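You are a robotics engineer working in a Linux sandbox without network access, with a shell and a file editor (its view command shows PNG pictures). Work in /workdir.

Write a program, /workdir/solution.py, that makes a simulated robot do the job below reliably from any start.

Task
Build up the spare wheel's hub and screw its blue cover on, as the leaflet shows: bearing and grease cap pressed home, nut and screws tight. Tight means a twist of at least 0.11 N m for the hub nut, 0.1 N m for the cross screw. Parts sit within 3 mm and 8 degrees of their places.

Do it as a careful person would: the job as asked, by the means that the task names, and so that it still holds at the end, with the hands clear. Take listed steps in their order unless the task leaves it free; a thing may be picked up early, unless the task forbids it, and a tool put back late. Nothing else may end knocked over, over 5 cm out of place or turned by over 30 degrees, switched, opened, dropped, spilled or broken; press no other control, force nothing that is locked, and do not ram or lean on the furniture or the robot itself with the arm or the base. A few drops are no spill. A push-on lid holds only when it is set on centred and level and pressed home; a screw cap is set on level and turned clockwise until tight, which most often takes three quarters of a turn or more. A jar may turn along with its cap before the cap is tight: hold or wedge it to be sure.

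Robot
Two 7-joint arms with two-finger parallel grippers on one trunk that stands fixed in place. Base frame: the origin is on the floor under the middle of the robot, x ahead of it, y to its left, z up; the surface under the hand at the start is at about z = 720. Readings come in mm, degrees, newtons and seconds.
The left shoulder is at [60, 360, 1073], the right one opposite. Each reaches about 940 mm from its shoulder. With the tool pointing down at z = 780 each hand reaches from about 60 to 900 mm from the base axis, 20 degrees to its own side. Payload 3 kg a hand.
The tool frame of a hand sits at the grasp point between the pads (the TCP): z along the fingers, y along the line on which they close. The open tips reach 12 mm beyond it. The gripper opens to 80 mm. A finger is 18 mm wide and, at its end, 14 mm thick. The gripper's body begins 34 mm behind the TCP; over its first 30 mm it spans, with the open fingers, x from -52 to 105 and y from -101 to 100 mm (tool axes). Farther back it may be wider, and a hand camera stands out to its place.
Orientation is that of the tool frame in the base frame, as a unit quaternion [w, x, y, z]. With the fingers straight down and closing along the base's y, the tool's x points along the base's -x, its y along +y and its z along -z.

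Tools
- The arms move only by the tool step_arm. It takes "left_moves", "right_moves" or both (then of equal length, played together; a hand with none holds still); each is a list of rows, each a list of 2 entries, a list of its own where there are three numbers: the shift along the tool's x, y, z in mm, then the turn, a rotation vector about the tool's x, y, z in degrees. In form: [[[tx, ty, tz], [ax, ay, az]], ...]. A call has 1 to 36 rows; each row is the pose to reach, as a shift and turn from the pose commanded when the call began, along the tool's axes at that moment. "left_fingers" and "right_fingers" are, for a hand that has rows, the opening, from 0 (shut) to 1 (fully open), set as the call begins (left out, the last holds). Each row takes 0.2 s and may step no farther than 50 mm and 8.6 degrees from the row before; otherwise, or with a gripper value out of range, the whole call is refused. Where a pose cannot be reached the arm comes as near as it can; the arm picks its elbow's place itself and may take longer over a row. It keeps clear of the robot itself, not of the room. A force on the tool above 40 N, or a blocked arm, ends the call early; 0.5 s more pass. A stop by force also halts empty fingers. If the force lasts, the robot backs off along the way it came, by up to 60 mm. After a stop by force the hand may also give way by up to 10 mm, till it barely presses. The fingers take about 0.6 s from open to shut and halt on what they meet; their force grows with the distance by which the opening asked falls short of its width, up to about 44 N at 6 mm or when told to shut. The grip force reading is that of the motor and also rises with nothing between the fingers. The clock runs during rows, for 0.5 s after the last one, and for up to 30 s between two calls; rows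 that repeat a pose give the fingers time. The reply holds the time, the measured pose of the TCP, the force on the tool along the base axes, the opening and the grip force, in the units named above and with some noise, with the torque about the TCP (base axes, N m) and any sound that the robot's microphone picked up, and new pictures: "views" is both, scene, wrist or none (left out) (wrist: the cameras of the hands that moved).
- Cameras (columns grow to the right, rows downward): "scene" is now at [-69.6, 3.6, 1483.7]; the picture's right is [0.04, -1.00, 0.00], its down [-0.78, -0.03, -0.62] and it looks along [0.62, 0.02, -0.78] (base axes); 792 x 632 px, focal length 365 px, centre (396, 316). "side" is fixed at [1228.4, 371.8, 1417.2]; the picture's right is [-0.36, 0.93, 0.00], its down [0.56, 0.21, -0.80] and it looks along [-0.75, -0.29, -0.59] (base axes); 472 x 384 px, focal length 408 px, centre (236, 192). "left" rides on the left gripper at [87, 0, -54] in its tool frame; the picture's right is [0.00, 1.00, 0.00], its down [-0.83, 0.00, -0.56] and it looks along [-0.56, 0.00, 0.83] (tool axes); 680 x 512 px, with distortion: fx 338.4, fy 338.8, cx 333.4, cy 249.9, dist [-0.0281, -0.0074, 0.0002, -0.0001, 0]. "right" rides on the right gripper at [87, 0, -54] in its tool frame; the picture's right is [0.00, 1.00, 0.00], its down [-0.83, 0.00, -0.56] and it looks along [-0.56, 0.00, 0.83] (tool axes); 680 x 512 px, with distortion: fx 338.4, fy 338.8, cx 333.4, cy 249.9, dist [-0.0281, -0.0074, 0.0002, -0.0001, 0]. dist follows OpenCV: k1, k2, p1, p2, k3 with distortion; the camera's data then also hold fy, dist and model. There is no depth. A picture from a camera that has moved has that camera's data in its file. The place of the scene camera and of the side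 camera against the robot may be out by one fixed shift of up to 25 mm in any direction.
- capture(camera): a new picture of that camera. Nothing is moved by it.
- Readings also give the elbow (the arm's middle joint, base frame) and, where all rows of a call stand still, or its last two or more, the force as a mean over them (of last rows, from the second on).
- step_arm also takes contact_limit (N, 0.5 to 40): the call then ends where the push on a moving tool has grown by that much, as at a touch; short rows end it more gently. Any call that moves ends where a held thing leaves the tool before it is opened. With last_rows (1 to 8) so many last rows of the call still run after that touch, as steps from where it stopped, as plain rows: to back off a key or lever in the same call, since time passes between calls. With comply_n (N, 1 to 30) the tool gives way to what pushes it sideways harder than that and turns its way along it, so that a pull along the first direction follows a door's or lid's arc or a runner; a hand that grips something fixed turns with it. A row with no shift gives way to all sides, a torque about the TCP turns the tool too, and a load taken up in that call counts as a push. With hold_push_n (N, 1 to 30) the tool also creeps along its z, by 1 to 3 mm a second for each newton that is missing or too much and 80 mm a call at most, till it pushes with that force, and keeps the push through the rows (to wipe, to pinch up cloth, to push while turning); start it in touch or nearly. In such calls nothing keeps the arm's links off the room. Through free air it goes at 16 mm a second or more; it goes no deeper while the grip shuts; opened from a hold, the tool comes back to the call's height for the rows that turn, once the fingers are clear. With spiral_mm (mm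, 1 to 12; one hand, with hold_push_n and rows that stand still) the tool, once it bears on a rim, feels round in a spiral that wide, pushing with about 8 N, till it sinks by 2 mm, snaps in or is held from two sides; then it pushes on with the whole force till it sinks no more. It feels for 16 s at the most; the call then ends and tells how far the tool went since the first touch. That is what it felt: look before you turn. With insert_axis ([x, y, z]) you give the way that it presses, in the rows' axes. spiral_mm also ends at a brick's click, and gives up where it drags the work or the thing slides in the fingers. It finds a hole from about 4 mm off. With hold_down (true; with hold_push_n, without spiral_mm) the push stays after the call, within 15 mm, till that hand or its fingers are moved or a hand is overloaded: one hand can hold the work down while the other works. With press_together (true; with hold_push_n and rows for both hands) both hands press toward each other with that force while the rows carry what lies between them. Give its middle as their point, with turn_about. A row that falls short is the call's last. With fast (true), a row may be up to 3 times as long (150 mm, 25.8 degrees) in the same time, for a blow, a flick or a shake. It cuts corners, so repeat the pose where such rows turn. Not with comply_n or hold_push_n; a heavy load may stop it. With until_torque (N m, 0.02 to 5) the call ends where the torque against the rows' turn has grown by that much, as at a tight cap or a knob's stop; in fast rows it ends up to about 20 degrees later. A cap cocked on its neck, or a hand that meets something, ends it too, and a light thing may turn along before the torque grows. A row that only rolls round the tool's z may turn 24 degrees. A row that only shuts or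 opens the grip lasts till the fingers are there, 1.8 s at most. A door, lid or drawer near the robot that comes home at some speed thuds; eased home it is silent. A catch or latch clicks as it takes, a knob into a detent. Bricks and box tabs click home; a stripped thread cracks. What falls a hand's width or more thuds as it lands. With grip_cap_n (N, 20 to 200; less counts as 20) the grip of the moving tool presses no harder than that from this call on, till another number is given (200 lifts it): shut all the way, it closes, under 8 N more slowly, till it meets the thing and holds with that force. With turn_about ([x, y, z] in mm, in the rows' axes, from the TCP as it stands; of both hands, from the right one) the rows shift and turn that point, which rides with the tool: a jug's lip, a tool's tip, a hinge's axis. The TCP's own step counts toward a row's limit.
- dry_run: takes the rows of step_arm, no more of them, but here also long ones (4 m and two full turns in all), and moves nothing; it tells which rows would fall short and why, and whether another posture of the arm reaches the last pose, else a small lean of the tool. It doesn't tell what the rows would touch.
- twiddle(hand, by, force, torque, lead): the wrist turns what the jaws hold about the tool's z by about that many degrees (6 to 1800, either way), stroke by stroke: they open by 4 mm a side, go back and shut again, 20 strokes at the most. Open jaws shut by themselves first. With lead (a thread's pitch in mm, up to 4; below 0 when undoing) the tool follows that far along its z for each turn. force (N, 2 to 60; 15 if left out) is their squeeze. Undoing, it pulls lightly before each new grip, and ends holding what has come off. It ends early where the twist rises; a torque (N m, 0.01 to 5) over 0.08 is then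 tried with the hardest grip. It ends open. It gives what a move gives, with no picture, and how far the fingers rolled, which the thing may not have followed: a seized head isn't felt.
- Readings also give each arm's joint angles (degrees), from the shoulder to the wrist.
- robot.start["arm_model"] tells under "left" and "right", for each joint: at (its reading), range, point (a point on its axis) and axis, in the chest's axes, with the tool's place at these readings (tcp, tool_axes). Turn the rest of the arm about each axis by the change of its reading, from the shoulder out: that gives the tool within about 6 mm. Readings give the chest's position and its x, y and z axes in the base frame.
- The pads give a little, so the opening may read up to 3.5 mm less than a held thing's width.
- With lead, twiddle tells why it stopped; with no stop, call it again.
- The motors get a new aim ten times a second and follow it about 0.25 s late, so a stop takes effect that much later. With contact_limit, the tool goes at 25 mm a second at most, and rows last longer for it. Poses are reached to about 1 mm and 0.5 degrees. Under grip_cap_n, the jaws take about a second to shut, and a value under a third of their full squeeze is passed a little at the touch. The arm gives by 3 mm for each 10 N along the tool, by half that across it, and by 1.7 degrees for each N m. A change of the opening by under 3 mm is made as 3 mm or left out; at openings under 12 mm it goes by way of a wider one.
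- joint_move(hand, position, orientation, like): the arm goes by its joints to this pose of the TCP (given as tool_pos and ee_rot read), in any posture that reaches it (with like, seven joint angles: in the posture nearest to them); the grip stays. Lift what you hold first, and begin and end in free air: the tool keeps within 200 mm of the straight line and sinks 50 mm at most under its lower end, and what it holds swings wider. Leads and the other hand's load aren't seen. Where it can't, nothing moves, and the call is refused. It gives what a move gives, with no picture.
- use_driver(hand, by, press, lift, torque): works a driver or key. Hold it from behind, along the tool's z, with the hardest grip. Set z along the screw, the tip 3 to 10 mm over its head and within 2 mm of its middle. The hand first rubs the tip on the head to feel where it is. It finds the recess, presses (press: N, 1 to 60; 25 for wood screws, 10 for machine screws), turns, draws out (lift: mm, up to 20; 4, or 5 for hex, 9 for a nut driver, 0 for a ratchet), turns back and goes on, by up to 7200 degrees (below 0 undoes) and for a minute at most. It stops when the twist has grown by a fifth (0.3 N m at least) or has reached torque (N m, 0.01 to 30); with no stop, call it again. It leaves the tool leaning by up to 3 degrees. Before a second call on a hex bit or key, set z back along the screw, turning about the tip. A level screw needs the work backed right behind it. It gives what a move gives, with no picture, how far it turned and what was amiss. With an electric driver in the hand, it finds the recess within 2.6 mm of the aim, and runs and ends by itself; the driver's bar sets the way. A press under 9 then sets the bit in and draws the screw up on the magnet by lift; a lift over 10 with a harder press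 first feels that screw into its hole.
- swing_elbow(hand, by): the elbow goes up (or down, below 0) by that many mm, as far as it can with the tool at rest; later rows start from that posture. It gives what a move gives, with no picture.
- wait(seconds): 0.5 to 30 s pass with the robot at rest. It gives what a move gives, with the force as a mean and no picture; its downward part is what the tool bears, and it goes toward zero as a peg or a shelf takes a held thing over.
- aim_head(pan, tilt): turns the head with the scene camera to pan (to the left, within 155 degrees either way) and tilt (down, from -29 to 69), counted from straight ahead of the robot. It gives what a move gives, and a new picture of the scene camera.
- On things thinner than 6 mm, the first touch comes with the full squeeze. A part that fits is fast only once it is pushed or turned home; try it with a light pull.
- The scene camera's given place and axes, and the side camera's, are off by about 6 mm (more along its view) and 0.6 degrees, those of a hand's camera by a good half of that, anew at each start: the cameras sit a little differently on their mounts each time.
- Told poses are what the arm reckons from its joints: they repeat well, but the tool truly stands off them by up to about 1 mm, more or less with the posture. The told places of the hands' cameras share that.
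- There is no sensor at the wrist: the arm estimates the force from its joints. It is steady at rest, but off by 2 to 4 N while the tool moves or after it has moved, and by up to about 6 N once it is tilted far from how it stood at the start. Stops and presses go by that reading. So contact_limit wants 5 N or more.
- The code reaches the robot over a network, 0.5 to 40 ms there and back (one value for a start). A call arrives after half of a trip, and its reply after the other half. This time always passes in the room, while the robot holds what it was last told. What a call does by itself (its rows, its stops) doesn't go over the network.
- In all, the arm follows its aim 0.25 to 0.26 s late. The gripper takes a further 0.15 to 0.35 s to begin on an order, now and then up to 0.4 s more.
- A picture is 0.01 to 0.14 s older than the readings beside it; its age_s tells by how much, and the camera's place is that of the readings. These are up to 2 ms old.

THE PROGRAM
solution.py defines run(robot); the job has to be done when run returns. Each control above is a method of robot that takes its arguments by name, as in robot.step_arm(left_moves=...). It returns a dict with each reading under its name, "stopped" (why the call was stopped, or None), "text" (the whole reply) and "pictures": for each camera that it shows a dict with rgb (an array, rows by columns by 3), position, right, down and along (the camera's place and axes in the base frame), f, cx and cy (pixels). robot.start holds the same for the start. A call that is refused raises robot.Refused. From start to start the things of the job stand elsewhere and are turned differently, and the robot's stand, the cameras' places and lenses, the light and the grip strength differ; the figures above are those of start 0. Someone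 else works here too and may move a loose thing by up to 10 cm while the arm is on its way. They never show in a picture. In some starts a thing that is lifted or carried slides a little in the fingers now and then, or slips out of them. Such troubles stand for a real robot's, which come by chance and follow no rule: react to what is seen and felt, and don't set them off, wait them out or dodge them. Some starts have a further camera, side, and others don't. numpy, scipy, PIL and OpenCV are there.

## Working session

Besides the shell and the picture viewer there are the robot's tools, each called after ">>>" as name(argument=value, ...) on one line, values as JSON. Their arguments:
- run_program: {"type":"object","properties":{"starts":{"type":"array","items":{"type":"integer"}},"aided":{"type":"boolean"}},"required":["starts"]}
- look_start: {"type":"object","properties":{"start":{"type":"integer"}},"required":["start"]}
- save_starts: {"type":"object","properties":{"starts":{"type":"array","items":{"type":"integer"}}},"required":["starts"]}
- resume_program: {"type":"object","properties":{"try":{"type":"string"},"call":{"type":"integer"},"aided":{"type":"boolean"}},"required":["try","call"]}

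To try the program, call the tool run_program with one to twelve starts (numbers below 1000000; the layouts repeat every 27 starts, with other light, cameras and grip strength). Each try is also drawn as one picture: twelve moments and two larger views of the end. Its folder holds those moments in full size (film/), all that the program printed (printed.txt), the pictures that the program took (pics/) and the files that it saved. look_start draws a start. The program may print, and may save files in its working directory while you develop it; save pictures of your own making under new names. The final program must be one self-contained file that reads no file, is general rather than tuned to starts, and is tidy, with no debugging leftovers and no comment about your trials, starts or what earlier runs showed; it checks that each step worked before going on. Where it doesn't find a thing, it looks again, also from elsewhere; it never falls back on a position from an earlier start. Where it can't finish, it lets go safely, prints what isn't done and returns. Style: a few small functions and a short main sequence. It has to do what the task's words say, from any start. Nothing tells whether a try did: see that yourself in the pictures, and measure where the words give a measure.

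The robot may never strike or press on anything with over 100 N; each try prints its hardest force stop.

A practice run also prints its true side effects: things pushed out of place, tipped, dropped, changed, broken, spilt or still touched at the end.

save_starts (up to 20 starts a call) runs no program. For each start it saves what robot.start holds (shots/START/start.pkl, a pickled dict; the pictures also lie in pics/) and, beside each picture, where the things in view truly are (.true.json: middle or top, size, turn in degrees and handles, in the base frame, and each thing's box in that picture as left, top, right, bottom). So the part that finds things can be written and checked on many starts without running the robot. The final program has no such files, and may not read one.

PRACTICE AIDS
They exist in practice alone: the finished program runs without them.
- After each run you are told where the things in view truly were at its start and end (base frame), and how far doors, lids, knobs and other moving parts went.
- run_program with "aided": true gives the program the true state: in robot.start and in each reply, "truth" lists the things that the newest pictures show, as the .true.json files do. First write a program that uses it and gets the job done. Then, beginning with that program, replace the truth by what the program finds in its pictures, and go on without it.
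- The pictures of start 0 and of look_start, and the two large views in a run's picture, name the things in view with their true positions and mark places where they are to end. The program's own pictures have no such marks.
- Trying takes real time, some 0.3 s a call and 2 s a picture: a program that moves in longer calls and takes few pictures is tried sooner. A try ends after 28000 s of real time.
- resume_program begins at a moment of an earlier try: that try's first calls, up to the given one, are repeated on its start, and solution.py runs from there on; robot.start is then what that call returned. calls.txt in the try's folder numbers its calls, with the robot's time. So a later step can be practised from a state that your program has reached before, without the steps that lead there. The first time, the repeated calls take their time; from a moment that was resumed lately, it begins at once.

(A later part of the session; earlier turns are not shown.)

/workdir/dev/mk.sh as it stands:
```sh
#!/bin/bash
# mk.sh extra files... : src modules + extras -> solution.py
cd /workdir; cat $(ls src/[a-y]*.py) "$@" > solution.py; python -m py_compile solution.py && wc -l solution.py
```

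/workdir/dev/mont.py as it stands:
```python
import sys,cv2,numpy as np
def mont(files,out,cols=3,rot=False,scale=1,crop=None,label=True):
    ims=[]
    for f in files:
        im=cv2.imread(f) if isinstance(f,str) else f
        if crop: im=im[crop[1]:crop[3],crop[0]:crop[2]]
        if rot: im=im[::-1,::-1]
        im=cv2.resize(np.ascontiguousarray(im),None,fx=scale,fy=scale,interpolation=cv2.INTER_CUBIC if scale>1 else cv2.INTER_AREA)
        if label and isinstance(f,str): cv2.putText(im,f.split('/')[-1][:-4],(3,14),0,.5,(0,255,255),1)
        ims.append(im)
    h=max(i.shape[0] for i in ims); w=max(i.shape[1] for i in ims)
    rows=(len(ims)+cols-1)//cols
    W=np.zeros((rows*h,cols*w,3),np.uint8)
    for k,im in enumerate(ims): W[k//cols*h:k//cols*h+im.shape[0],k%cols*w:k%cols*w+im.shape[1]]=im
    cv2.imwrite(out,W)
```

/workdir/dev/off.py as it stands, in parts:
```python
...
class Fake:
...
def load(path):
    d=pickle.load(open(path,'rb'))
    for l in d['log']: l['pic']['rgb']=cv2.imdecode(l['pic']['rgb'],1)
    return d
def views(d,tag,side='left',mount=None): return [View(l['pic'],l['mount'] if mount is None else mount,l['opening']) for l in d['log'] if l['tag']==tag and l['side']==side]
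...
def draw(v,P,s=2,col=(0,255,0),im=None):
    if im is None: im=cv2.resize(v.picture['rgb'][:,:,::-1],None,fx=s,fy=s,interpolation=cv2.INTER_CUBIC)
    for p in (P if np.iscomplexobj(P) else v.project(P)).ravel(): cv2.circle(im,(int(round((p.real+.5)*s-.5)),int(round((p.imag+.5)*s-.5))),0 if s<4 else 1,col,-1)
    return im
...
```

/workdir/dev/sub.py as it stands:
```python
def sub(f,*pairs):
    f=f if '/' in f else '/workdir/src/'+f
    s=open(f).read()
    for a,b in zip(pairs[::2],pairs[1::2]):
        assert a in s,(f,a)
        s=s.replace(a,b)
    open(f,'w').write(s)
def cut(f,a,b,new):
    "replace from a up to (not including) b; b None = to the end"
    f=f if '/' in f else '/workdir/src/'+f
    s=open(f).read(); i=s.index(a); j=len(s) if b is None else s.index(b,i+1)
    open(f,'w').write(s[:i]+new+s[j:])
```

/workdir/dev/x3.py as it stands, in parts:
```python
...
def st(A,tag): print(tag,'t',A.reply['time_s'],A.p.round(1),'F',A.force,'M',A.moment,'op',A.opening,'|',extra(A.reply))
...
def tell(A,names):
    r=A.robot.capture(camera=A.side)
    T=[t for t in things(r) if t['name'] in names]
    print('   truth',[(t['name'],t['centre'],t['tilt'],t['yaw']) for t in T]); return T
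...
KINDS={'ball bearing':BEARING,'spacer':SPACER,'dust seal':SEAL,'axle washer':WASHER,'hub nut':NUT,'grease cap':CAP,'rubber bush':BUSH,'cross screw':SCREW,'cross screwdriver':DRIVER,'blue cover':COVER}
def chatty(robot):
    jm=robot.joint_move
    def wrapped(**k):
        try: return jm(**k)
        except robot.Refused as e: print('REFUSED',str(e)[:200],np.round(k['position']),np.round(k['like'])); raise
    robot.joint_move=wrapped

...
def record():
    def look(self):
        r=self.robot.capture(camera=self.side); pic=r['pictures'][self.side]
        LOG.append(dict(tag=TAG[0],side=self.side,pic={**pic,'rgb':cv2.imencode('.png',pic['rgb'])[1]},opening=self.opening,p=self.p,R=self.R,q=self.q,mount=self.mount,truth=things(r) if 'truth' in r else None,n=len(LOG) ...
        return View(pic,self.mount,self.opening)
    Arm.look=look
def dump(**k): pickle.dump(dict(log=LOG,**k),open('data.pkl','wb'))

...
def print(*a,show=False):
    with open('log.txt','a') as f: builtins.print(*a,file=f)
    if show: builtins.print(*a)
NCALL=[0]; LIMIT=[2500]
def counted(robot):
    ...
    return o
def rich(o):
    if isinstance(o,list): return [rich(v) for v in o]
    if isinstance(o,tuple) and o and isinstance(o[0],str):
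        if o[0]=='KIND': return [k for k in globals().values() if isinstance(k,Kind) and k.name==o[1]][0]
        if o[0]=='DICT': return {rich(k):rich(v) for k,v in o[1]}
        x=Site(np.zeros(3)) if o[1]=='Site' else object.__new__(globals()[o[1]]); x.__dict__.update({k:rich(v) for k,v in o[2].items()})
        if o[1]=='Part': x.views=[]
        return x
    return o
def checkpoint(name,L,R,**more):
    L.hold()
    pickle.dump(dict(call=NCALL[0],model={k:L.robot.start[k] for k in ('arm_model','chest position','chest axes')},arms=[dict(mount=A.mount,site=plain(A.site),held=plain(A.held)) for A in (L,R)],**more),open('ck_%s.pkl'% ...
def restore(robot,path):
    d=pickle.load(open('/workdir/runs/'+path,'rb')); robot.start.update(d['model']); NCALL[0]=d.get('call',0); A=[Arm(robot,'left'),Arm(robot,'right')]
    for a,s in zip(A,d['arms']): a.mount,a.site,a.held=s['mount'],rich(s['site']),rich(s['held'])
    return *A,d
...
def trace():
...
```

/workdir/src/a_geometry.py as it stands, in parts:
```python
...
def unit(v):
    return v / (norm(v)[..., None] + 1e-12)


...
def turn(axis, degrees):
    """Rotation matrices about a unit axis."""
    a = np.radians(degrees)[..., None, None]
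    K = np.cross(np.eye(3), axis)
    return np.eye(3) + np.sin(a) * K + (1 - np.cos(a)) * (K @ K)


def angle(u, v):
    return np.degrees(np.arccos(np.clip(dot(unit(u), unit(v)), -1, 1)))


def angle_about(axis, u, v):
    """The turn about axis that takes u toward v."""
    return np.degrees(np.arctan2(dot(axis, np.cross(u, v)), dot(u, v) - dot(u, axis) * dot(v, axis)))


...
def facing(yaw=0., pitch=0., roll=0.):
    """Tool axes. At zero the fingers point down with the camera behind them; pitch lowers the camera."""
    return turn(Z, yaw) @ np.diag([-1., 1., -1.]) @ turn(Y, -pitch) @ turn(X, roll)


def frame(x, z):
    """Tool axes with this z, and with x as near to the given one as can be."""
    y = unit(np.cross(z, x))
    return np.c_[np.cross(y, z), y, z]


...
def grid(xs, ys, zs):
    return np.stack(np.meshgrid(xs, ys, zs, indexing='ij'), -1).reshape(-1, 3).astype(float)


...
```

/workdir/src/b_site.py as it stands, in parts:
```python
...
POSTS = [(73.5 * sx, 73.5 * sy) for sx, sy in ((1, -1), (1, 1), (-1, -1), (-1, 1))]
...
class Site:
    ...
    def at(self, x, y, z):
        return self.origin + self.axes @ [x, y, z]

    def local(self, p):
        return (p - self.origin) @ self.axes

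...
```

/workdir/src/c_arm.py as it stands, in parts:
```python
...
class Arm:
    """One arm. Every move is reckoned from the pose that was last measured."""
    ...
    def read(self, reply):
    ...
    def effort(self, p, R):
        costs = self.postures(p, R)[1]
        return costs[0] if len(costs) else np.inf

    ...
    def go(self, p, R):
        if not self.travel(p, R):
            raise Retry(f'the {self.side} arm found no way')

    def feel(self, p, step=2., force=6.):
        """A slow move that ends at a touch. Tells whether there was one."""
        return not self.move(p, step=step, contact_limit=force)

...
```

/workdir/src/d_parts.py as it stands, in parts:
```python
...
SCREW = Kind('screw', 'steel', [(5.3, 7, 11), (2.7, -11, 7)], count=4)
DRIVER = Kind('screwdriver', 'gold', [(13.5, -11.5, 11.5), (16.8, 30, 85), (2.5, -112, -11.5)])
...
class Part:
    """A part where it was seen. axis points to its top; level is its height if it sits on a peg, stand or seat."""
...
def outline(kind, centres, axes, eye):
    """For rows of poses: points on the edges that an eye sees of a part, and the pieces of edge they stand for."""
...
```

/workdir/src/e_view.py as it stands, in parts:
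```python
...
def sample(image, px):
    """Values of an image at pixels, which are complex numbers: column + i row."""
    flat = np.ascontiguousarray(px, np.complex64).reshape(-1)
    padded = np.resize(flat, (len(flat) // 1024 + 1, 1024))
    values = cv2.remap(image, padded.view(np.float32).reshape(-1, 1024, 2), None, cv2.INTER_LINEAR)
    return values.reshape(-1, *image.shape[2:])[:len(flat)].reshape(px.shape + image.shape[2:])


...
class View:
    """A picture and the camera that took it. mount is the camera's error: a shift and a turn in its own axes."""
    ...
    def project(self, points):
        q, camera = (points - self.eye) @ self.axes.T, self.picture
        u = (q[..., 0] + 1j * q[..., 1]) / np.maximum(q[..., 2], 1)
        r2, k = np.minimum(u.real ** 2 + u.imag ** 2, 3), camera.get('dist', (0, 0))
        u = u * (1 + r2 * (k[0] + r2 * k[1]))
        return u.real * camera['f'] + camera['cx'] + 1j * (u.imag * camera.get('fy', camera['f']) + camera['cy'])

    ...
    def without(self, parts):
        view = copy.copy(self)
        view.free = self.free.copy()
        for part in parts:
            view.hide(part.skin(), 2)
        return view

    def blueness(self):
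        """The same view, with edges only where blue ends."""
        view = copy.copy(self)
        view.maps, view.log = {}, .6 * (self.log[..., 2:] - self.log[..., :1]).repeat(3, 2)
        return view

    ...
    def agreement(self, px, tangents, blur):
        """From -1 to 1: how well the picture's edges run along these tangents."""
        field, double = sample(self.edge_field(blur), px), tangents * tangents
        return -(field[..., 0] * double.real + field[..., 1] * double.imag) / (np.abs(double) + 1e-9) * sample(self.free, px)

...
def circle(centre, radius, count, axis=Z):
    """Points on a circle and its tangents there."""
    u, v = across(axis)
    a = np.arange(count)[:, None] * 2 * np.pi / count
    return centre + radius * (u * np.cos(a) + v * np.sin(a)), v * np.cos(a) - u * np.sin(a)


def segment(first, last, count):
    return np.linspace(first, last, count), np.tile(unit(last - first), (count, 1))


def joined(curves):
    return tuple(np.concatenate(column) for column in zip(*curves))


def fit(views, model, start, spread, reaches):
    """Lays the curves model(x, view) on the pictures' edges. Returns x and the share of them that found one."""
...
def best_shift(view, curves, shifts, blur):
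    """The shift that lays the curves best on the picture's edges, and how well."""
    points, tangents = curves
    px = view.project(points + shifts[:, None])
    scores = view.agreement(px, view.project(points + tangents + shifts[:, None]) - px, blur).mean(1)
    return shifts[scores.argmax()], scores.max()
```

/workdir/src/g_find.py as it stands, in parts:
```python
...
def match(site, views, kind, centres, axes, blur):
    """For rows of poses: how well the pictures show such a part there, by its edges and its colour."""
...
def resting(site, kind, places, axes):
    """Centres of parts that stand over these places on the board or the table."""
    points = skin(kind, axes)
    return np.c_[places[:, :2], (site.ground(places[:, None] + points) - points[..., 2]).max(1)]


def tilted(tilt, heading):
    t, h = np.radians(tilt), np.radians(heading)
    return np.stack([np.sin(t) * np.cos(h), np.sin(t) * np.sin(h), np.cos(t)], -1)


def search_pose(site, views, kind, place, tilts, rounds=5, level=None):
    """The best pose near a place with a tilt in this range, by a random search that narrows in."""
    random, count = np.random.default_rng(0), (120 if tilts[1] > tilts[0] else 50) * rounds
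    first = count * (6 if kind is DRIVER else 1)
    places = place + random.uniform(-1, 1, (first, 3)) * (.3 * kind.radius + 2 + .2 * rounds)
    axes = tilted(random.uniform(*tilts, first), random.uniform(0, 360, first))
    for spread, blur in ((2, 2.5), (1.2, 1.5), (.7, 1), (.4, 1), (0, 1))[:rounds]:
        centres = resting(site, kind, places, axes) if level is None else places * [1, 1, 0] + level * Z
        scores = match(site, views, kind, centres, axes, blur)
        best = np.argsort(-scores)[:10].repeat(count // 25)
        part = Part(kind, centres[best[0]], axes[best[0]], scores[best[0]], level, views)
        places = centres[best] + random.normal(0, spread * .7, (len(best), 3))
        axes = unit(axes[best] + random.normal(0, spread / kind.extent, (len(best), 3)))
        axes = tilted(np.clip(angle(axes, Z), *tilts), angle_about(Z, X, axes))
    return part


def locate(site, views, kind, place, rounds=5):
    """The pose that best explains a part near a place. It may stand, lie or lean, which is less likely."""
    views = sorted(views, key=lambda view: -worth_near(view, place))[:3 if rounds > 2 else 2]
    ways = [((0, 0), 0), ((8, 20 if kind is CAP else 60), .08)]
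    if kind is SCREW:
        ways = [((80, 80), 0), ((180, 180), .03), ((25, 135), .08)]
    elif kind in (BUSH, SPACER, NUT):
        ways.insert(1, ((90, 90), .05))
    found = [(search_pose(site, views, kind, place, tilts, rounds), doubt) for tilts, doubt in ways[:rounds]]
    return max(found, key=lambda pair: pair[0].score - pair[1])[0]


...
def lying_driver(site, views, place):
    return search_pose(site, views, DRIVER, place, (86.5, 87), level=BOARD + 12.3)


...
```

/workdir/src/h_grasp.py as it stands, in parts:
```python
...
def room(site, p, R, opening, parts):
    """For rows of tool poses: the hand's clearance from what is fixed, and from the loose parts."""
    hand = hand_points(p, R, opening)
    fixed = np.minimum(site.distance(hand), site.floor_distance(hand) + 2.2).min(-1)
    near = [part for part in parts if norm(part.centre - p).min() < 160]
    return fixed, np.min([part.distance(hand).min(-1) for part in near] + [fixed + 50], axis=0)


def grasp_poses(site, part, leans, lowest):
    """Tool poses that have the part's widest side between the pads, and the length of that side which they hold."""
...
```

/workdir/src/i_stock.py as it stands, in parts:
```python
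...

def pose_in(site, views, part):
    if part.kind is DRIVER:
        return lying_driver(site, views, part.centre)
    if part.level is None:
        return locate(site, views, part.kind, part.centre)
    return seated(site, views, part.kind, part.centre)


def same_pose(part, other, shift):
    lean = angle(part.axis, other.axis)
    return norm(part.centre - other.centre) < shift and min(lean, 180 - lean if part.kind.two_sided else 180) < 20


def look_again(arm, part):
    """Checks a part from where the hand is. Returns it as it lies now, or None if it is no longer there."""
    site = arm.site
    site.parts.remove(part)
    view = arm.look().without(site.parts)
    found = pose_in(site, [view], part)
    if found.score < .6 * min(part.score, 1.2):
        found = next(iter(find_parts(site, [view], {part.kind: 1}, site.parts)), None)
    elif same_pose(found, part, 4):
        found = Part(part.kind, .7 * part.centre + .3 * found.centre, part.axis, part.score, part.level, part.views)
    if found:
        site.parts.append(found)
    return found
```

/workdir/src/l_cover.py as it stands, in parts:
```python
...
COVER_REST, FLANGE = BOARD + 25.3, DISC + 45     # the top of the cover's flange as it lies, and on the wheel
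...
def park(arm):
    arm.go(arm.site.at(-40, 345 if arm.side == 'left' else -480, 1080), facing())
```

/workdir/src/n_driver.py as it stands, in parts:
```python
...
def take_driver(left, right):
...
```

```bash
cd /workdir; cat $(ls -d runs/041*)/log.txt | head -70 | cut -c1-200
```

```text
  again screw t 600.0 1.02->1.02 tilt 0->0 err [ 0.64 -0.07  0.15] [0.68 0.31 0.15] 0
screw in t 618.9 [509.9 143.7 839. ] F [-0.6  0.6  0.4] M [-0.17 -0.05 -0.1 ] op 9.5 | stopped in row 12 (left hand): the force on the tool changed by as much as was asked; the 
stroke 355 t 631.6 [510.5 141.  838.5] F [ 4.7 -7.2  0.2] M [-0.06 -0.14  0.01] op 9.4 | 
[([73.3, -72.7, 820.8], 0, -60.0)]
stroke 576 t 641.5 [510.5 141.1 838.6] F [ 8.  -9.  -0.3] M [-0.18 -0.06 -0.05] op 9.4 | 
[([72.3, -72.7, 819.8], 0, 119.0)]
stroke 796 t 651.9 [510.4 141.2 838.4] F [ 4.9 -9.9  4. ] M [-0.29 -0.21  0.03] op 9.4 | 
[([72.3, -72.7, 819.8], 0, -63.0)]
stroke 1016 t 662.4 [510.4 141.2 837.4] F [ 10.1 -10.8  -0.1] M [-0.32 -0.13 -0.02] op 9.4 | 
[([72.3, -72.7, 818.8], 0, 121.0)]
stroke 1236 t 672.6 [510.7 141.3 836.9] F [ 11.7 -11.    0.4] M [-0.09 -0.31 -0.02] op 9.4 | 
[([72.3, -72.7, 818.8], 0, -27.0)]
stroke 1456 t 682.9 [510.6 141.2 836.5] F [ 12.6 -10.4   0.8] M [-0.21 -0.12 -0.03] op 9.4 | 
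[([72.3, -72.7, 817.8], 0, 152.0)]
stroke 1676 t 693.0 [510.6 141.2 836.2] F [ 12.3 -10.8   0.4] M [-0.08 -0.25  0.06] op 9.4 | 
[([72.3, -72.7, 817.8], 0, -28.0)]
stroke 1896 t 703.4 [510.5 141.6 836.2] F [14.8 -9.7  1. ] M [-0.36 -0.05  0.01] op 9.4 | 
[([72.3, -72.7, 816.8], 0, 163.0)]
stroke 2118 t 713.5 [510.4 141.6 836.9] F [ 9.6 -7.8  2.3] M [-0.3  -0.06 -0.14] op 8.7 | 
[([72.3, -72.7, 816.8], 0, -20.0)]
DONE put screw 1 in t 716.2 [([72.3, -72.7, 816.8], 0, -20.0)]
CHECKPOINT 13 call 481
  again screw t 721.8 1.00->1.00 tilt 0->0 err [ 0.43 -0.5   0.15] [0.1  0.15 0.15] 0
STOP call 502 stopped in row 3 (left hand): the force on the tool passed its limit at 40 N (th left [510.7, 289.5, 841.4] [-0.3, 1.7, 0.7] [10.8, 10.8, -1.8, 145.9, 2.3, 23.2, -113.4] _run_code><modul
screw in t 751.2 [509.9 289.8 839.2] F [-0.9  0.9  0.8] M [-0.32 -0.05 -0.06] op 9.4 | stopped in row 3 (left hand): the force on the tool changed by as much as was asked; the c
stroke 354 t 763.2 [509.1 289.5 838.1] F [-3.3 -0.1  0. ] M [-0.08 -0.05  0.01] op 9.4 | 
[([72.4, 74.3, 820.8], 0, -179.0)]
stroke 585 t 772.9 [510.1 289.1 837.7] F [ 2.7 -2.3  0.9] M [-0.14  0.03  0.04] op 9.4 | 
[([72.4, 74.3, 819.8], 0, -63.0)]
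stroke 812 t 782.5 [509.2 289.4 837.7] F [-4.3  0.4  2. ] M [-0.13 -0.15  0.11] op 9.4 | 
[([72.4, 74.3, 818.8], 0, 55.0)]
stroke 1037 t 792.2 [509.  289.6 836.2] F [-2.4 -2.3 -1. ] M [-0.13  0.16 -0.08] op 9.4 | 
[([71.4, 75.3, 818.8], 0, 178.0)]
stroke 1263 t 802.1 [509.  289.5 835.9] F [-0.5  0.2 -0.1] M [-0.23  0.2  -0.16] op 9.5 | 
[([71.4, 75.3, 817.8], 0, -62.0)]
stroke 1489 t 812.6 [509.3 289.3 836.3] F [ 1.3  0.1 -2.2] M [-0.02  0.02 -0.1 ] op 9.4 | 
[([71.4, 75.3, 816.8], 0, 58.0)]
stroke 1716 t 823.1 [509.7 289.4 836.6] F [-1.3  1.   1.5] M [-0.12 -0.06  0.16] op 8.7 | 
[([71.4, 75.3, 816.8], 0, -177.0)]
stroke 1942 t 832.6 [510.5 289.2 836.7] F [ 1.7 -0.5  0.6] M [-0.36  0.35  0.18] op 8.8 | 
[([71.4, 75.3, 816.8], 0, 95.0)]
stroke 2169 t 842.7 [510.  289.3 836.6] F [ 3.2 -0.1 -0.5] M [-0.26 -0.05  0.04] op 8.5 | 
[([71.4, 75.3, 815.8], 0, 16.0)]
DONE put screw 2 in t 845.4 [([71.4, 75.3, 815.8], 0, 16.0)]
CHECKPOINT 14 call 562
GIVEUP put screw 3 in the screw is out of reach
```

```bash
cd /workdir; grep STOP runs/041_start7/log.txt; sed -n 499,505p runs/041_start7/calls.txt; cat >> dev/off.py <<'E'
_x=open('/workdir/dev/x3.py').read(); exec(_x[_x.index('def rich'):_x.index('def checkpoint')]); exec(_x[_x.index('KINDS='):_x.index('def chatty')])
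def from_ck(path):
    d=pickle.load(open('/workdir/runs/'+path,'rb')); r=Fake(int(path.split('start')[1].split('/')[0])%27); r.start.update(d['model']); A=[Arm(r,'left'),Arm(r,'right')]
    for a,s in zip(A,d['arms']): a.mount,a.site,a.held=s['mount'],rich(s['site']),rich(s['held'])
    return A
E
cat > dev/c8.py <<'E'
exec(open('/workdir/dev/off.py').read())
L,R=from_ck('041_start7/ck_14.pkl'); S=L.site
for part in S.parts:
    print(part.kind.name,S.local(part.centre),part.axis,part.tilt)
    if part.kind is not SCREW: continue
    p,R,lean,side,hold=grasp_poses(S,part,np.arange(-150,151,10),-9)
    others=[o for o in S.parts if o is not part]
    fixed,loose=room(S,p,R,20.6,others)
    ok=hold>=.4; print(len(p),ok.sum(),(ok&(fixed>2.4)).sum(),(ok&(loose>.5)).sum(),(ok&(fixed>2.4)&(loose>.5)).sum())
    for i in np.flatnonzero(ok)[::3]: print('   ',lean[i],side[i],R[i][:,2].round(2),'%.2f'%hold[i],fixed[i].round(1),loose[i].round(1),L.effort(p[i],R[i]).__round__(1))
E
python dev/c8.py | head -70
```

```text
STOP call 502 stopped in row 3 (left hand): the force on the tool passed its limit at 40 N (th left [510.7, 289.5, 841.4] [-0.3, 1.7, 0.7] [10.8, 10.8, -1.8, 145.9, 2.3, 23.2, -113.4] _run_code><module>>run>start_screw>lower>hold>rows
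499 737.2 s step_arm
500 737.9 s step_arm
501 739.5 s step_arm
502 750.0 s step_arm
503 751.2 s step_arm
504 752.7 s step_arm
505 754.2 s step_arm
screwdriver [-99.8 311.5 744.1] [-0.  -1.   0.1] 86.80135923597811
screw [-42.4 403.9 736.4] [-0.9 -0.3  0.2] 80.00000000002021
330 62 0 0 0
    30.0 5.0 [ 0.7  0.3 -0.6] 0.95 -24.0 -1.9 5.3
    50.0 2.5 [ 0.5  0.2 -0.9] 0.76 -10.6 -1.7 3.0
    60.0 0.0 [ 0.3  0.1 -0.9] 0.90 -12.8 -1.5 1.8
    70.0 -5.0 [ 0.2  0.1 -1. ] 1.00 -15.2 -1.8 0.9
    70.0 2.5 [ 0.2  0.1 -1. ] 1.00 -17.8 -1.6 1.0
    80.0 -2.5 [ 0.  0. -1.] 1.00 -20.9 -1.7 1.5
    80.0 5.0 [ 0.  0. -1.] 1.00 -23.5 -1.9 1.6
    90.0 0.0 [-0.2 -0.1 -1. ] 1.00 -28.0 -1.7 1.6
    100.0 -5.0 [-0.3 -0.1 -0.9] 1.00 -32.8 -1.8 inf
    110.0 -5.0 [-0.5 -0.2 -0.9] 1.00 -39.1 -1.6 inf
    130.0 -5.0 [-0.7 -0.3 -0.6] 1.00 -49.9 -1.7 inf
    -110.0 2.5 [-0.5 -0.2 -0.9] 1.00 -40.1 -1.4 inf
    -100.0 2.5 [-0.3 -0.1 -0.9] 1.00 -33.7 -1.3 inf
    -90.0 -2.5 [-0.2 -0.1 -1. ] 1.00 -28.9 -1.7 1.7
    -90.0 5.0 [-0.2 -0.1 -1. ] 1.00 -26.3 -2.0 1.5
    -80.0 0.0 [ 0.  0. -1.] 1.00 -21.8 -2.0 1.5
    -70.0 -5.0 [ 0.2  0.1 -1. ] 1.00 -18.7 -1.9 1.1
    -70.0 2.5 [ 0.2  0.1 -1. ] 1.00 -16.1 -1.6 0.9
    -60.0 -2.5 [ 0.3  0.1 -0.9] 1.00 -13.7 -1.6 1.8
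    -50.0 -5.0 [ 0.5  0.2 -0.9] 1.00 -11.6 -2.0 3.0
    -40.0 -2.5 [ 0.6  0.2 -0.8] 0.43 -7.4 -1.7 4.2
screw [-43.2 373.9 736.4] [-0.2  1.   0.2] 80.00000000002021
330 62 28 59 28
    30.0 5.0 [ 0.1 -0.8 -0.6] 0.95 -25.3 7.2 inf
    50.0 2.5 [ 0.1 -0.5 -0.9] 0.76 -30.2 8.0 inf
    60.0 0.0 [ 0.1 -0.3 -0.9] 0.90 -27.9 7.2 inf
    70.0 -5.0 [ 0.  -0.2 -1. ] 1.00 -24.3 5.0 2.1
    70.0 2.5 [ 0.  -0.2 -1. ] 1.00 -16.8 9.1 1.4
    80.0 -2.5 [ 0. -0. -1.] 1.00 -10.1 6.4 0.8
    80.0 5.0 [ 0. -0. -1.] 1.00 -2.7 11.4 0.7
    90.0 0.0 [-0.   0.2 -1. ] 1.00 3.4 7.2 1.4
    100.0 -5.0 [-0.1  0.3 -0.9] 1.00 3.4 5.2 1.1
    110.0 -5.0 [-0.1  0.5 -0.9] 1.00 3.4 6.6 1.1
    130.0 -5.0 [-0.1  0.8 -0.6] 1.00 3.4 4.2 inf
    -110.0 2.5 [-0.1  0.5 -0.9] 1.00 2.5 7.4 3.0
    -100.0 2.5 [-0.1  0.3 -0.9] 1.00 3.4 6.5 1.9
    -90.0 -2.5 [-0.   0.2 -1. ] 1.00 3.4 9.0 1.4
    -90.0 5.0 [-0.   0.2 -1. ] 1.00 3.4 4.3 1.4
    -80.0 0.0 [ 0. -0. -1.] 1.00 3.7 7.7 0.7
    -70.0 -5.0 [ 0.  -0.2 -1. ] 1.00 3.4 11.1 1.2
    -70.0 2.5 [ 0.  -0.2 -1. ] 1.00 -1.9 6.5 1.8
    -60.0 -2.5 [ 0.1 -0.3 -0.9] 1.00 -20.7 8.8 inf
    -50.0 -5.0 [ 0.1 -0.5 -0.9] 1.00 -38.5 9.5 inf
    -40.0 -2.5 [ 0.1 -0.6 -0.8] 0.43 -58.3 -8.3 inf
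```

```bash
cd /workdir; cat > dev/e13.py <<'E'
FROM='041_start7/ck_14.pkl'
def run(robot):
    record(); chatty(robot); counted(robot); trace()
    L,R,d=restore(robot,FROM); S=L.site; LIMIT[0]=NCALL[0]+200
    try:
        take_driver(L,R); print('held',L.held.offset,L.held.axis,L.opening); tell(L,['cross screwdriver']); st(L,'after')
        checkpoint('driver',L,R,step=17)
        TAG[0]='tip'
        for yaw in (0,-90,-180):
            L.go(S.at(-30,-100,FLANGE+240),facing(yaw)); L.look(); st(L,'tip')
            if yaw==0:
                t=L.p+181*L.R[:,2]; Rr=frame(Z,unit(np.array([0,1,-.1])))@turn(Y,0.)
                R.go(S.at(-30,-290,FLANGE+75),Rr)
            R.look()
        park(R)
        L.go(S.at(0,-100,FLANGE+215),facing(0)); L.look()
        L.feel(S.at(0,-100,FLANGE+170),step=2); st(L,'touch'); L.look()
    except (GiveUp,Retry) as e: print('GIVEUP',e,show=True)
    finally: dump()
E
dev/mk.sh dev/x3.py dev/e13.py
```

```text
1568 solution.py
```

>>> resume_program(try="041_start7", call=562, aided=true)

```text
start 7: the program ran to its end; ended at 850 s after 3 calls; force stops 1, the hardest at 40 N; side effects: none; picture: runs/042_start7/film.png
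truly, at the start (base frame, mm): spacer middle [601.0, 540.0, 737.0], turned -175.0 degrees; dust seal middle [652.0, 560.0, 735.0], turned -30.0 degrees; axle washer middle [562.0, 495.0, 743.0], turned -90.0 degrees; rubber bush middle [491.0, 645.0, 737.0], turned 145.0 degrees; rubber bush middle [460.0, 591.0, 737.0], turned -167.0 degrees; rubber bush middle [487.0, 536.0, 737.0], turned -90.0 degrees; rubber bush middle [605.0, 492.0, 737.0], turned -37.0 degrees; blue cover middle [452.0, -150.0, 772.0], turned -90.0 degrees; ball bearing middle [666.0, 471.0, 737.0], turned 89.0 degrees; hub nut middle [562.0, 555.0, 737.0], turned -90.0 degrees; grease cap middle [589.0, 654.0, 751.0], turned 146.0 degrees; cross screw middle [394.0, 619.0, 736.0], turned 20.0 degrees; cross screw middle [394.0, 589.0, 736.0], turned -82.0 degrees; cross screw middle [432.0, 536.0, 743.0], turned -90.0 degrees; cross screw middle [432.0, 489.0, 743.0], turned -90.0 degrees; spare wheel middle [437.0, 215.0, 779.0], turned -90.0 degrees
truly, at the end (base frame, mm): blue cover middle [435.0, 215.0, 837.0], turned -90.0 degrees; grease cap middle [436.0, 216.0, 803.0], turned -113.0 degrees; cross screw middle [510.0, 143.0, 817.0], turned -20.0 degrees; cross screwdriver middle [337.0, 540.0, 747.0], turned 90.0 degrees; spare wheel middle [436.0, 216.0, 779.0], turned -90.0 degrees; wheel board middle [432.0, 195.0, 738.0], turned -90.0 degrees; old engine middle [586.0, -606.0, 852.0], turned -90.0 degrees
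GIVEUP the screwdriver lies elsewhere
```

```bash
cd /workdir; cat $(ls -d runs/042*)/log.txt | head -70 | cut -c1-200
```

```text
  driver grasp 50 0
  again screwdriver t 850.4 1.58->1.00 tilt 86->86 err [  0.59 -13.94  -2.7 ] [ -1.31 -13.57  -2.7 ] 0
GIVEUP the screwdriver lies elsewhere
```

```bash
cd /workdir; cat > /tmp/ed.py <<'E'
exec(open('/workdir/dev/sub.py').read())
cut('g_find.py','def search_pose','def locate','''def search_pose(site, views, kind, place, tilts, rounds=5, level=None, headings=(0, 360)):
    """The best pose near a place with a tilt in this range, by a random search that narrows in."""
    random, count = np.random.default_rng(0), (120 if tilts[1] > tilts[0] else 50) * rounds
    first = count * (6 if kind is DRIVER else 1)
    places = place + random.uniform(-1, 1, (first, 3)) * (.3 * kind.radius + 2 + .2 * rounds)
    axes = tilted(random.uniform(*tilts, first), random.uniform(*headings, first))
    for spread, blur in ((2, 2.5), (1.2, 1.5), (.7, 1), (.4, 1), (0, 1))[:rounds]:
        centres = resting(site, kind, places, axes) if level is None else places * [1, 1, 0] + level * Z
        scores = match(site, views, kind, centres, axes, blur)
        best = np.argsort(-scores)[:10].repeat(count // 25)
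        part = Part(kind, centres[best[0]], axes[best[0]], scores[best[0]], level, views)
        places = centres[best] + random.normal(0, spread * .7, (len(best), 3))
        axes = unit(axes[best] + random.normal(0, spread / kind.extent, (len(best), 3)))
        axes = tilted(np.clip(angle(axes, Z), *tilts), angle_about(Z, X, axes))
    return part


''')
cut('i_stock.py','def pose_in','def same_pose','''def pose_in(site, view, part):
    """The pose that a picture shows for a part at its known place; in doubt, one like the known pose."""
    heading = angle_about(Z, X, part.axis)
    like = search_pose(site, [view], part.kind, part.centre, (part.tilt,) * 2, level=part.level,
                       headings=(heading - 8, heading + 8))
    other = like if part.level else locate(site, [view], part.kind, part.centre)
    return other if other.score > like.score + .12 else like


''')
sub('i_stock.py','pose_in(site, [view], part)','pose_in(site, view, part)')
E
python /tmp/ed.py; cat > dev/c8.py <<'E'
exec(open('/workdir/dev/off.py').read())
L,R=from_ck('041_start7/ck_14.pkl'); S=L.site; d=load('runs/042_start7/data.pkl'); v=views(d,'again')[0]
part=S.parts[0]; v=v.without(S.parts[1:]); f=pose_in(S,v,part); g=lying_driver(S,[v],part.centre)
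for p in (part,f,g): print(p.centre,p.axis*100,p.score)
im=draw(v,outline(DRIVER,f.centre[None],f.axis[None],v.eye)[0][0],2); cv2.imwrite('v/a.png',cv2.resize(im,None,fx=.7,fy=.7,interpolation=cv2.INTER_AREA))
E
python dev/c8.py
```

```text
[337.6 526.1 744.3] [ -0.6 -99.8   5.6] 1.5835692803612764
[337.5 527.7 744.3] [ -1.2 -99.8   5.6] 0.8573821097093992
[335.7 526.4 744.3] [-99.5   8.5   6.1] 0.999204217961318
```

View /workdir/v/a.png

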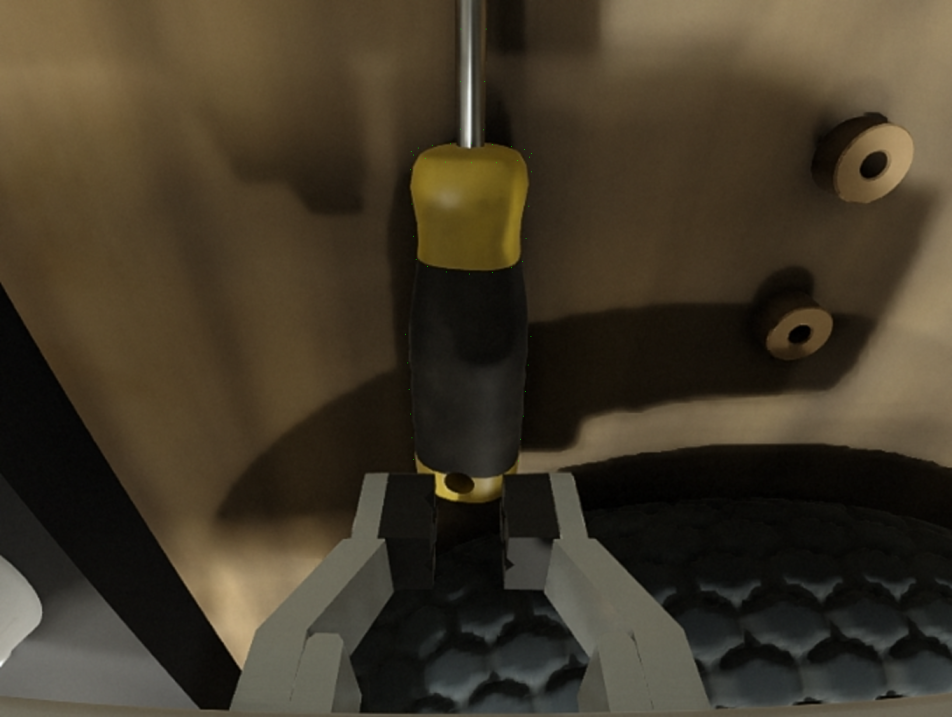

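```bash
cd /workdir; dev/mk.sh dev/x3.py dev/e13.py
```

```text
1569 solution.py
```

>>> resume_program(try="041_start7", call=562, aided=true)

```text
start 7: the program ran to its end; ended at 926 s after 47 calls; force stops 0; side effects: fw driver is still touched; picture: runs/043_start7/film.png
truly, at the start (base frame, mm): spacer middle [601.0, 540.0, 737.0], turned -175.0 degrees; dust seal middle [652.0, 560.0, 735.0], turned -30.0 degrees; axle washer middle [562.0, 495.0, 743.0], turned -90.0 degrees; rubber bush middle [491.0, 645.0, 737.0], turned 145.0 degrees; rubber bush middle [460.0, 591.0, 737.0], turned -167.0 degrees; rubber bush middle [487.0, 536.0, 737.0], turned -90.0 degrees; rubber bush middle [605.0, 492.0, 737.0], turned -37.0 degrees; blue cover middle [452.0, -150.0, 772.0], turned -90.0 degrees; ball bearing middle [666.0, 471.0, 737.0], turned 89.0 degrees; hub nut middle [562.0, 555.0, 737.0], turned -90.0 degrees; grease cap middle [589.0, 654.0, 751.0], turned 146.0 degrees; cross screw middle [394.0, 619.0, 736.0], turned 20.0 degrees; cross screw middle [394.0, 589.0, 736.0], turned -82.0 degrees; cross screw middle [432.0, 536.0, 743.0], turned -90.0 degrees; cross screw middle [432.0, 489.0, 743.0], turned -90.0 degrees; spare wheel middle [437.0, 215.0, 779.0], turned -90.0 degrees
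truly, at the end (base frame, mm): rubber bush middle [362.0, 289.0, 816.0], turned 112.0 degrees; rubber bush middle [362.0, 142.0, 816.0], turned -90.0 degrees; blue cover middle [435.0, 214.0, 836.0], turned -90.0 degrees; grease cap middle [436.0, 216.0, 803.0], turned -113.0 degrees; cross screw middle [509.0, 290.0, 816.0], turned 16.0 degrees; cross screw middle [510.0, 143.0, 817.0], turned -20.0 degrees; cross screwdriver middle [437.0, 118.0, 926.0], turned 100.0 degrees; spare wheel middle [436.0, 216.0, 779.0], turned -90.0 degrees; wheel board middle [432.0, 195.0, 738.0], turned -90.0 degrees; old engine middle [586.0, -606.0, 852.0], turned -90.0 degrees; leaflet middle [809.0, 249.0, 853.0], turned -92.0 degrees
```

```bash
cd /workdir; cat $(ls -d runs/043*)/log.txt | head -70 | cut -c1-200
```

```text
  driver grasp 50 0
  again screwdriver t 850.4 1.58->1.58 tilt 86->86 err [  0.59 -13.94  -2.7 ] [  0.57 -13.46  -2.7 ] 0
driver t 857.5 [336.7 477.  793.6] F [-0.2  2.6  0.6] M [-0.33 -0.04  0.05] op 32.2 | 
reach in t 878.5 [ 559.7   39.8 1027.9] F [ 0.8  1.3 -3. ] M [0.15 0.18 0.01] op 5.1 | 
reach in t 893.8 [ 560.    40.1 1127.2] F [-0.8  1.1  1.3] M [-0.13 -0.07 -0.03] op 28.6 | 
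held [-0.27 -0.5  67.2 ] [ 0.    0.01 -1.  ] 28.6
   truth [('cross screwdriver', [559.0, 44.0, 1046.0], 87, 95.0)]
after t 893.8 [ 560.    40.1 1127.2] F [-0.8  1.1  1.3] M [-0.13 -0.07 -0.03] op 28.6 | 
CHECKPOINT driver call 594
tip t 903.8 [ 407.8  114.9 1062.5] F [0.4 1.5 1.2] M [-0.2   0.12  0.02] op 28.6 | 
tip t 910.0 [ 407.8  114.5 1062.9] F [ 1.2 -0.3  1.1] M [-0.06  0.17  0.03] op 28.6 | 
tip t 912.9 [ 408.   114.5 1062.8] F [-0.9  1.2  1.3] M [-0.25 -0.1  -0.06] op 28.6 | 
touch t 925.5 [ 438.   114.8 1006.2] F [-1.7  1.3  0.9] M [-0.13 -0.16  0.09] op 28.6 | stopped in row 19 (left hand): the force on the tool changed by as much as was asked; the 
```

```bash
cd /workdir; cat > dev/c9.py <<'E'
exec(open('/workdir/dev/off.py').read())
d=load('runs/043_start7/data.pkl'); L=[l for l in d['log'] if l['tag']=='tip']
print([(l['side'],l['p']) for l in L])
mont([l['pic']['rgb'][:,:,::-1] for l in L],'v/a.png',4,scale=.55)
E
python dev/c9.py
```

```text
[('left', array([ 407.8,  114.9, 1062.5])), ('right', array([407.8, -75.3, 898. ])), ('left', array([ 407.8,  114.5, 1062.9])), ('right', array([407.8, -75.3, 898. ])), ('left', array([ 408. ,  114.5, 1062.8])), ('right', array([407.8, -75.3, 898. ])), ('left', array([ 437.6,  114.5, 1037.9])), ('left', array([ 438. ,  114.8, 1006.2]))]
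```

View /workdir/v/a.png

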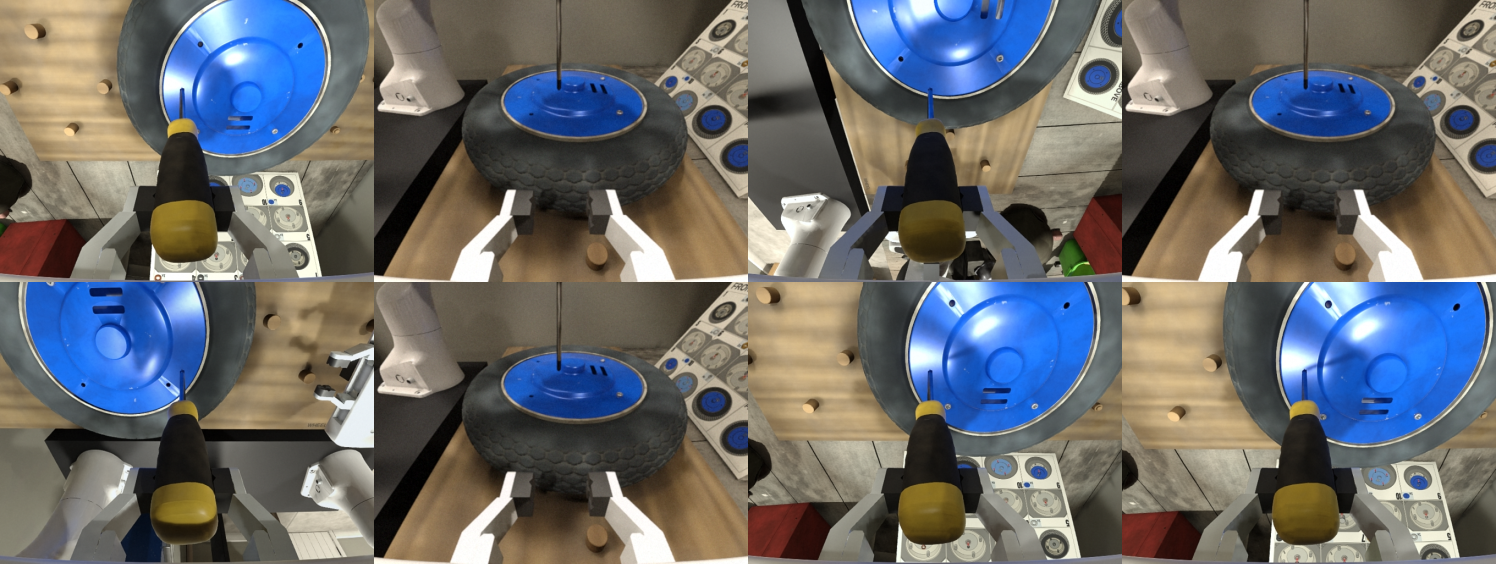

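```bash
cd /workdir; cat > dev/c9.py <<'E'
exec(open('/workdir/dev/off.py').read())
np.set_printoptions(precision=2)
d=load('runs/043_start7/data.pkl'); L=[l for l in d['log'] if l['tag']=='tip']; ims=[]
for i,l in enumerate(L):
    v=View(l['pic'],l['mount']); h=L[i-1] if l['side']=='right' else l
    t=h['p']+183*h['R'][:,2]; px=v.project(t); c,r=int(px.real),int(px.imag); print(l['side'],px,h['R'][:,2]*183)
    ims.append(draw(v,t[None],8)[(r-24)*8:(r+24)*8,(c-22)*8:(c+22)*8])
mont(ims,'v/a.png',4)
E
python dev/c9.py
```

```text
left (333.00218605089583+160.0175385233706j) [  -0.37    0.73 -183.  ]
right (335.9058224003814+162.2148278722376j) [  -0.37    0.73 -183.  ]
left (332.3790419073119+160.10101609825978j) [   0.      0.52 -183.  ]
right (336.4345506789801+162.12350634449842j) [   0.      0.52 -183.  ]
left (332.86661774926483+160.6247011263954j) [   0.    0. -183.]
right (336.68954420800736+162.36597129294069j) [   0.    0. -183.]
left (332.98492754000534+159.89273484860485j) [  -0.37    0.   -183.  ]
left (333.4927147931208+160.02856997058234j) [  -0.73    0.   -183.  ]
```

View /workdir/v/a.png

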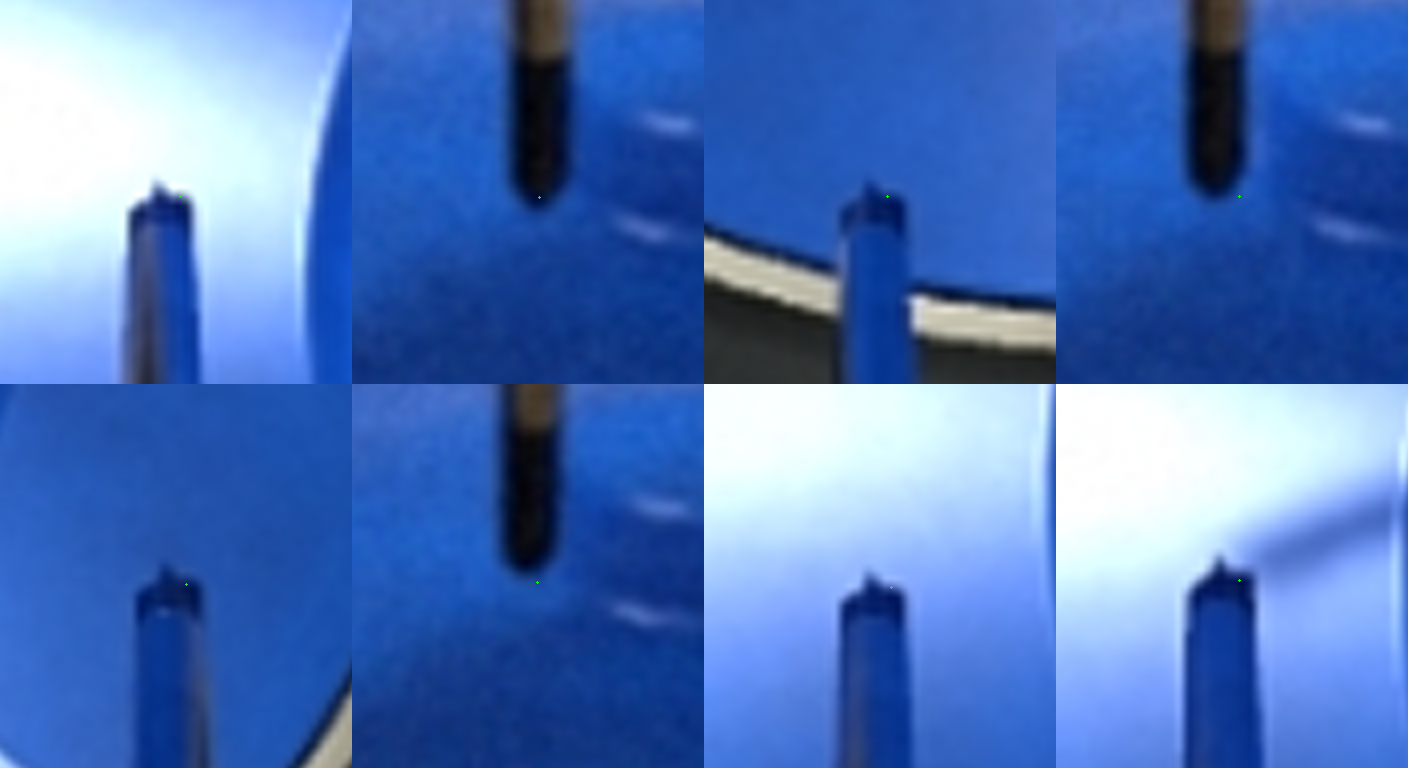

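```bash
cd /workdir; cat >> src/n_driver.py <<'E'


def blade_end(tip, R):
    """The outline of the blade's end as the camera of the hand that holds it sees it."""
    sides = [segment(np.array([0, y, -45.]), np.array([0, y, -6.5]), 8) for y in (-2.9, 2.9)]
    points, tangents = circle(-6.5 * Z, 2.8, 32)
    points, tangents = joined(sides + [(points[points[:, 0] < -1], tangents[points[:, 0] < -1])])
    return tip + points @ R.T, tangents @ R.T


def find_tip(shots, length):
    """The blade's tip in the tool's axes, from pictures and the tool poses at which they were taken."""
    offsets = grid(*[np.arange(-14, 14, .25)] * 2, (length,))
    black, round_it = grid((0,), (-1.5, 0, 1.5), (-9, -5)), grid((-2.5, -3.5), (-2, 0, 2), (0,))
    total = 0
    for view, p, R in shots:
        points, tangents = blade_end(p + offsets[:, None] @ R.T, R)
        px = view.project(points)
        total = total + view.agreement(px, view.project(points + tangents) - px, .5).mean(1)
        light = [sample(view.log.mean(2), view.project(p + (offsets[:, None] + near) @ R.T)).mean(1)
                 for near in (round_it, black)]
        total = total + np.clip(light[0] - light[1], 0, .6)
    return offsets[total.argmax()], total.max() / len(shots)


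def find_head(view, place):
    """The middle of a screw's head, which is not blue, near a place on the cover."""
    def rim(x, view=None):
        return circle(x - 2.5 * Z, 5., 24)
    place = place + best_shift(view.blueness(), rim(place), grid(*[np.arange(-5, 5, .5)] * 2, (0,)), 1)[0]
    return fit([view.blueness()], rim, place, (1, 1, .01), (2, 2))
E
cat > dev/c9.py <<'E'
exec(open('/workdir/dev/off.py').read())
np.set_printoptions(precision=2)
d=load('runs/043_start7/data.pkl'); L=[l for l in d['log'] if l['tag']=='tip' and l['side']=='left']; ims=[]
A,_=from_ck('041_start7/ck_14.pkl'); S=A.site
sh=[(View(l['pic'],l['mount'],l['opening']),l['p'],l['R']) for l in L]
for s in sh:
    t0=time.time(); print(find_tip([s],183),time.time()-t0)
    for post in POSTS[:2]:
        h,q=find_head(s[0],S.at(*post,FLANGE+4.5)); print('    ',h,q); px=s[0].project(h); c,r=int(px.real),int(px.imag)
        if 20<r<490: ims.append(draw(s[0],circle(h-2.5*Z,5.,24)[0],8)[(r-16)*8:(r+16)*8,(c-16)*8:(c+16)*8])
print(find_tip(sh,183)); mont(ims,'v/a.png',5)
E
python dev/c9.py
```

```text
(array([ -0.25,  -1.  , 183.  ]), np.float64(0.5712340147029775)) 0.12981367111206055
     [510.   142.58 827.65] 0.5
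     [509.02 289.43 827.65] 0.2647058823529412
(array([-13.25,  -0.25, 183.  ]), np.float64(0.5254944240324226)) 0.14020705223083496
     [510.04 142.12 827.65] 0.5
     [506.07 283.17 827.65] 0.0
(array([  1.5 ,  -0.75, 183.  ]), np.float64(0.5551033186900837)) 0.11453771591186523
     [508.67 141.17 827.65] 0.0
     [508.06 287.75 827.65] 0.40620592383638926
(array([ -0.5,  -1.5, 183. ]), np.float64(0.5984557322904419)) 0.0968480110168457
     [510.12 142.67 827.65] 0.4117647058823529
     [509.41 289.39 827.65] 0.23529411764705882
(array([  1.  ,  -1.25, 183.  ]), np.float64(0.6630210109283258)) 0.1099233627319336
     [509.93 142.32 827.65] 0.5882352941176471
     [508.71 289.17 827.65] 0.20588235294117646
(array([  0.,  -1., 183.]), np.float64(0.5267900443466421))
```

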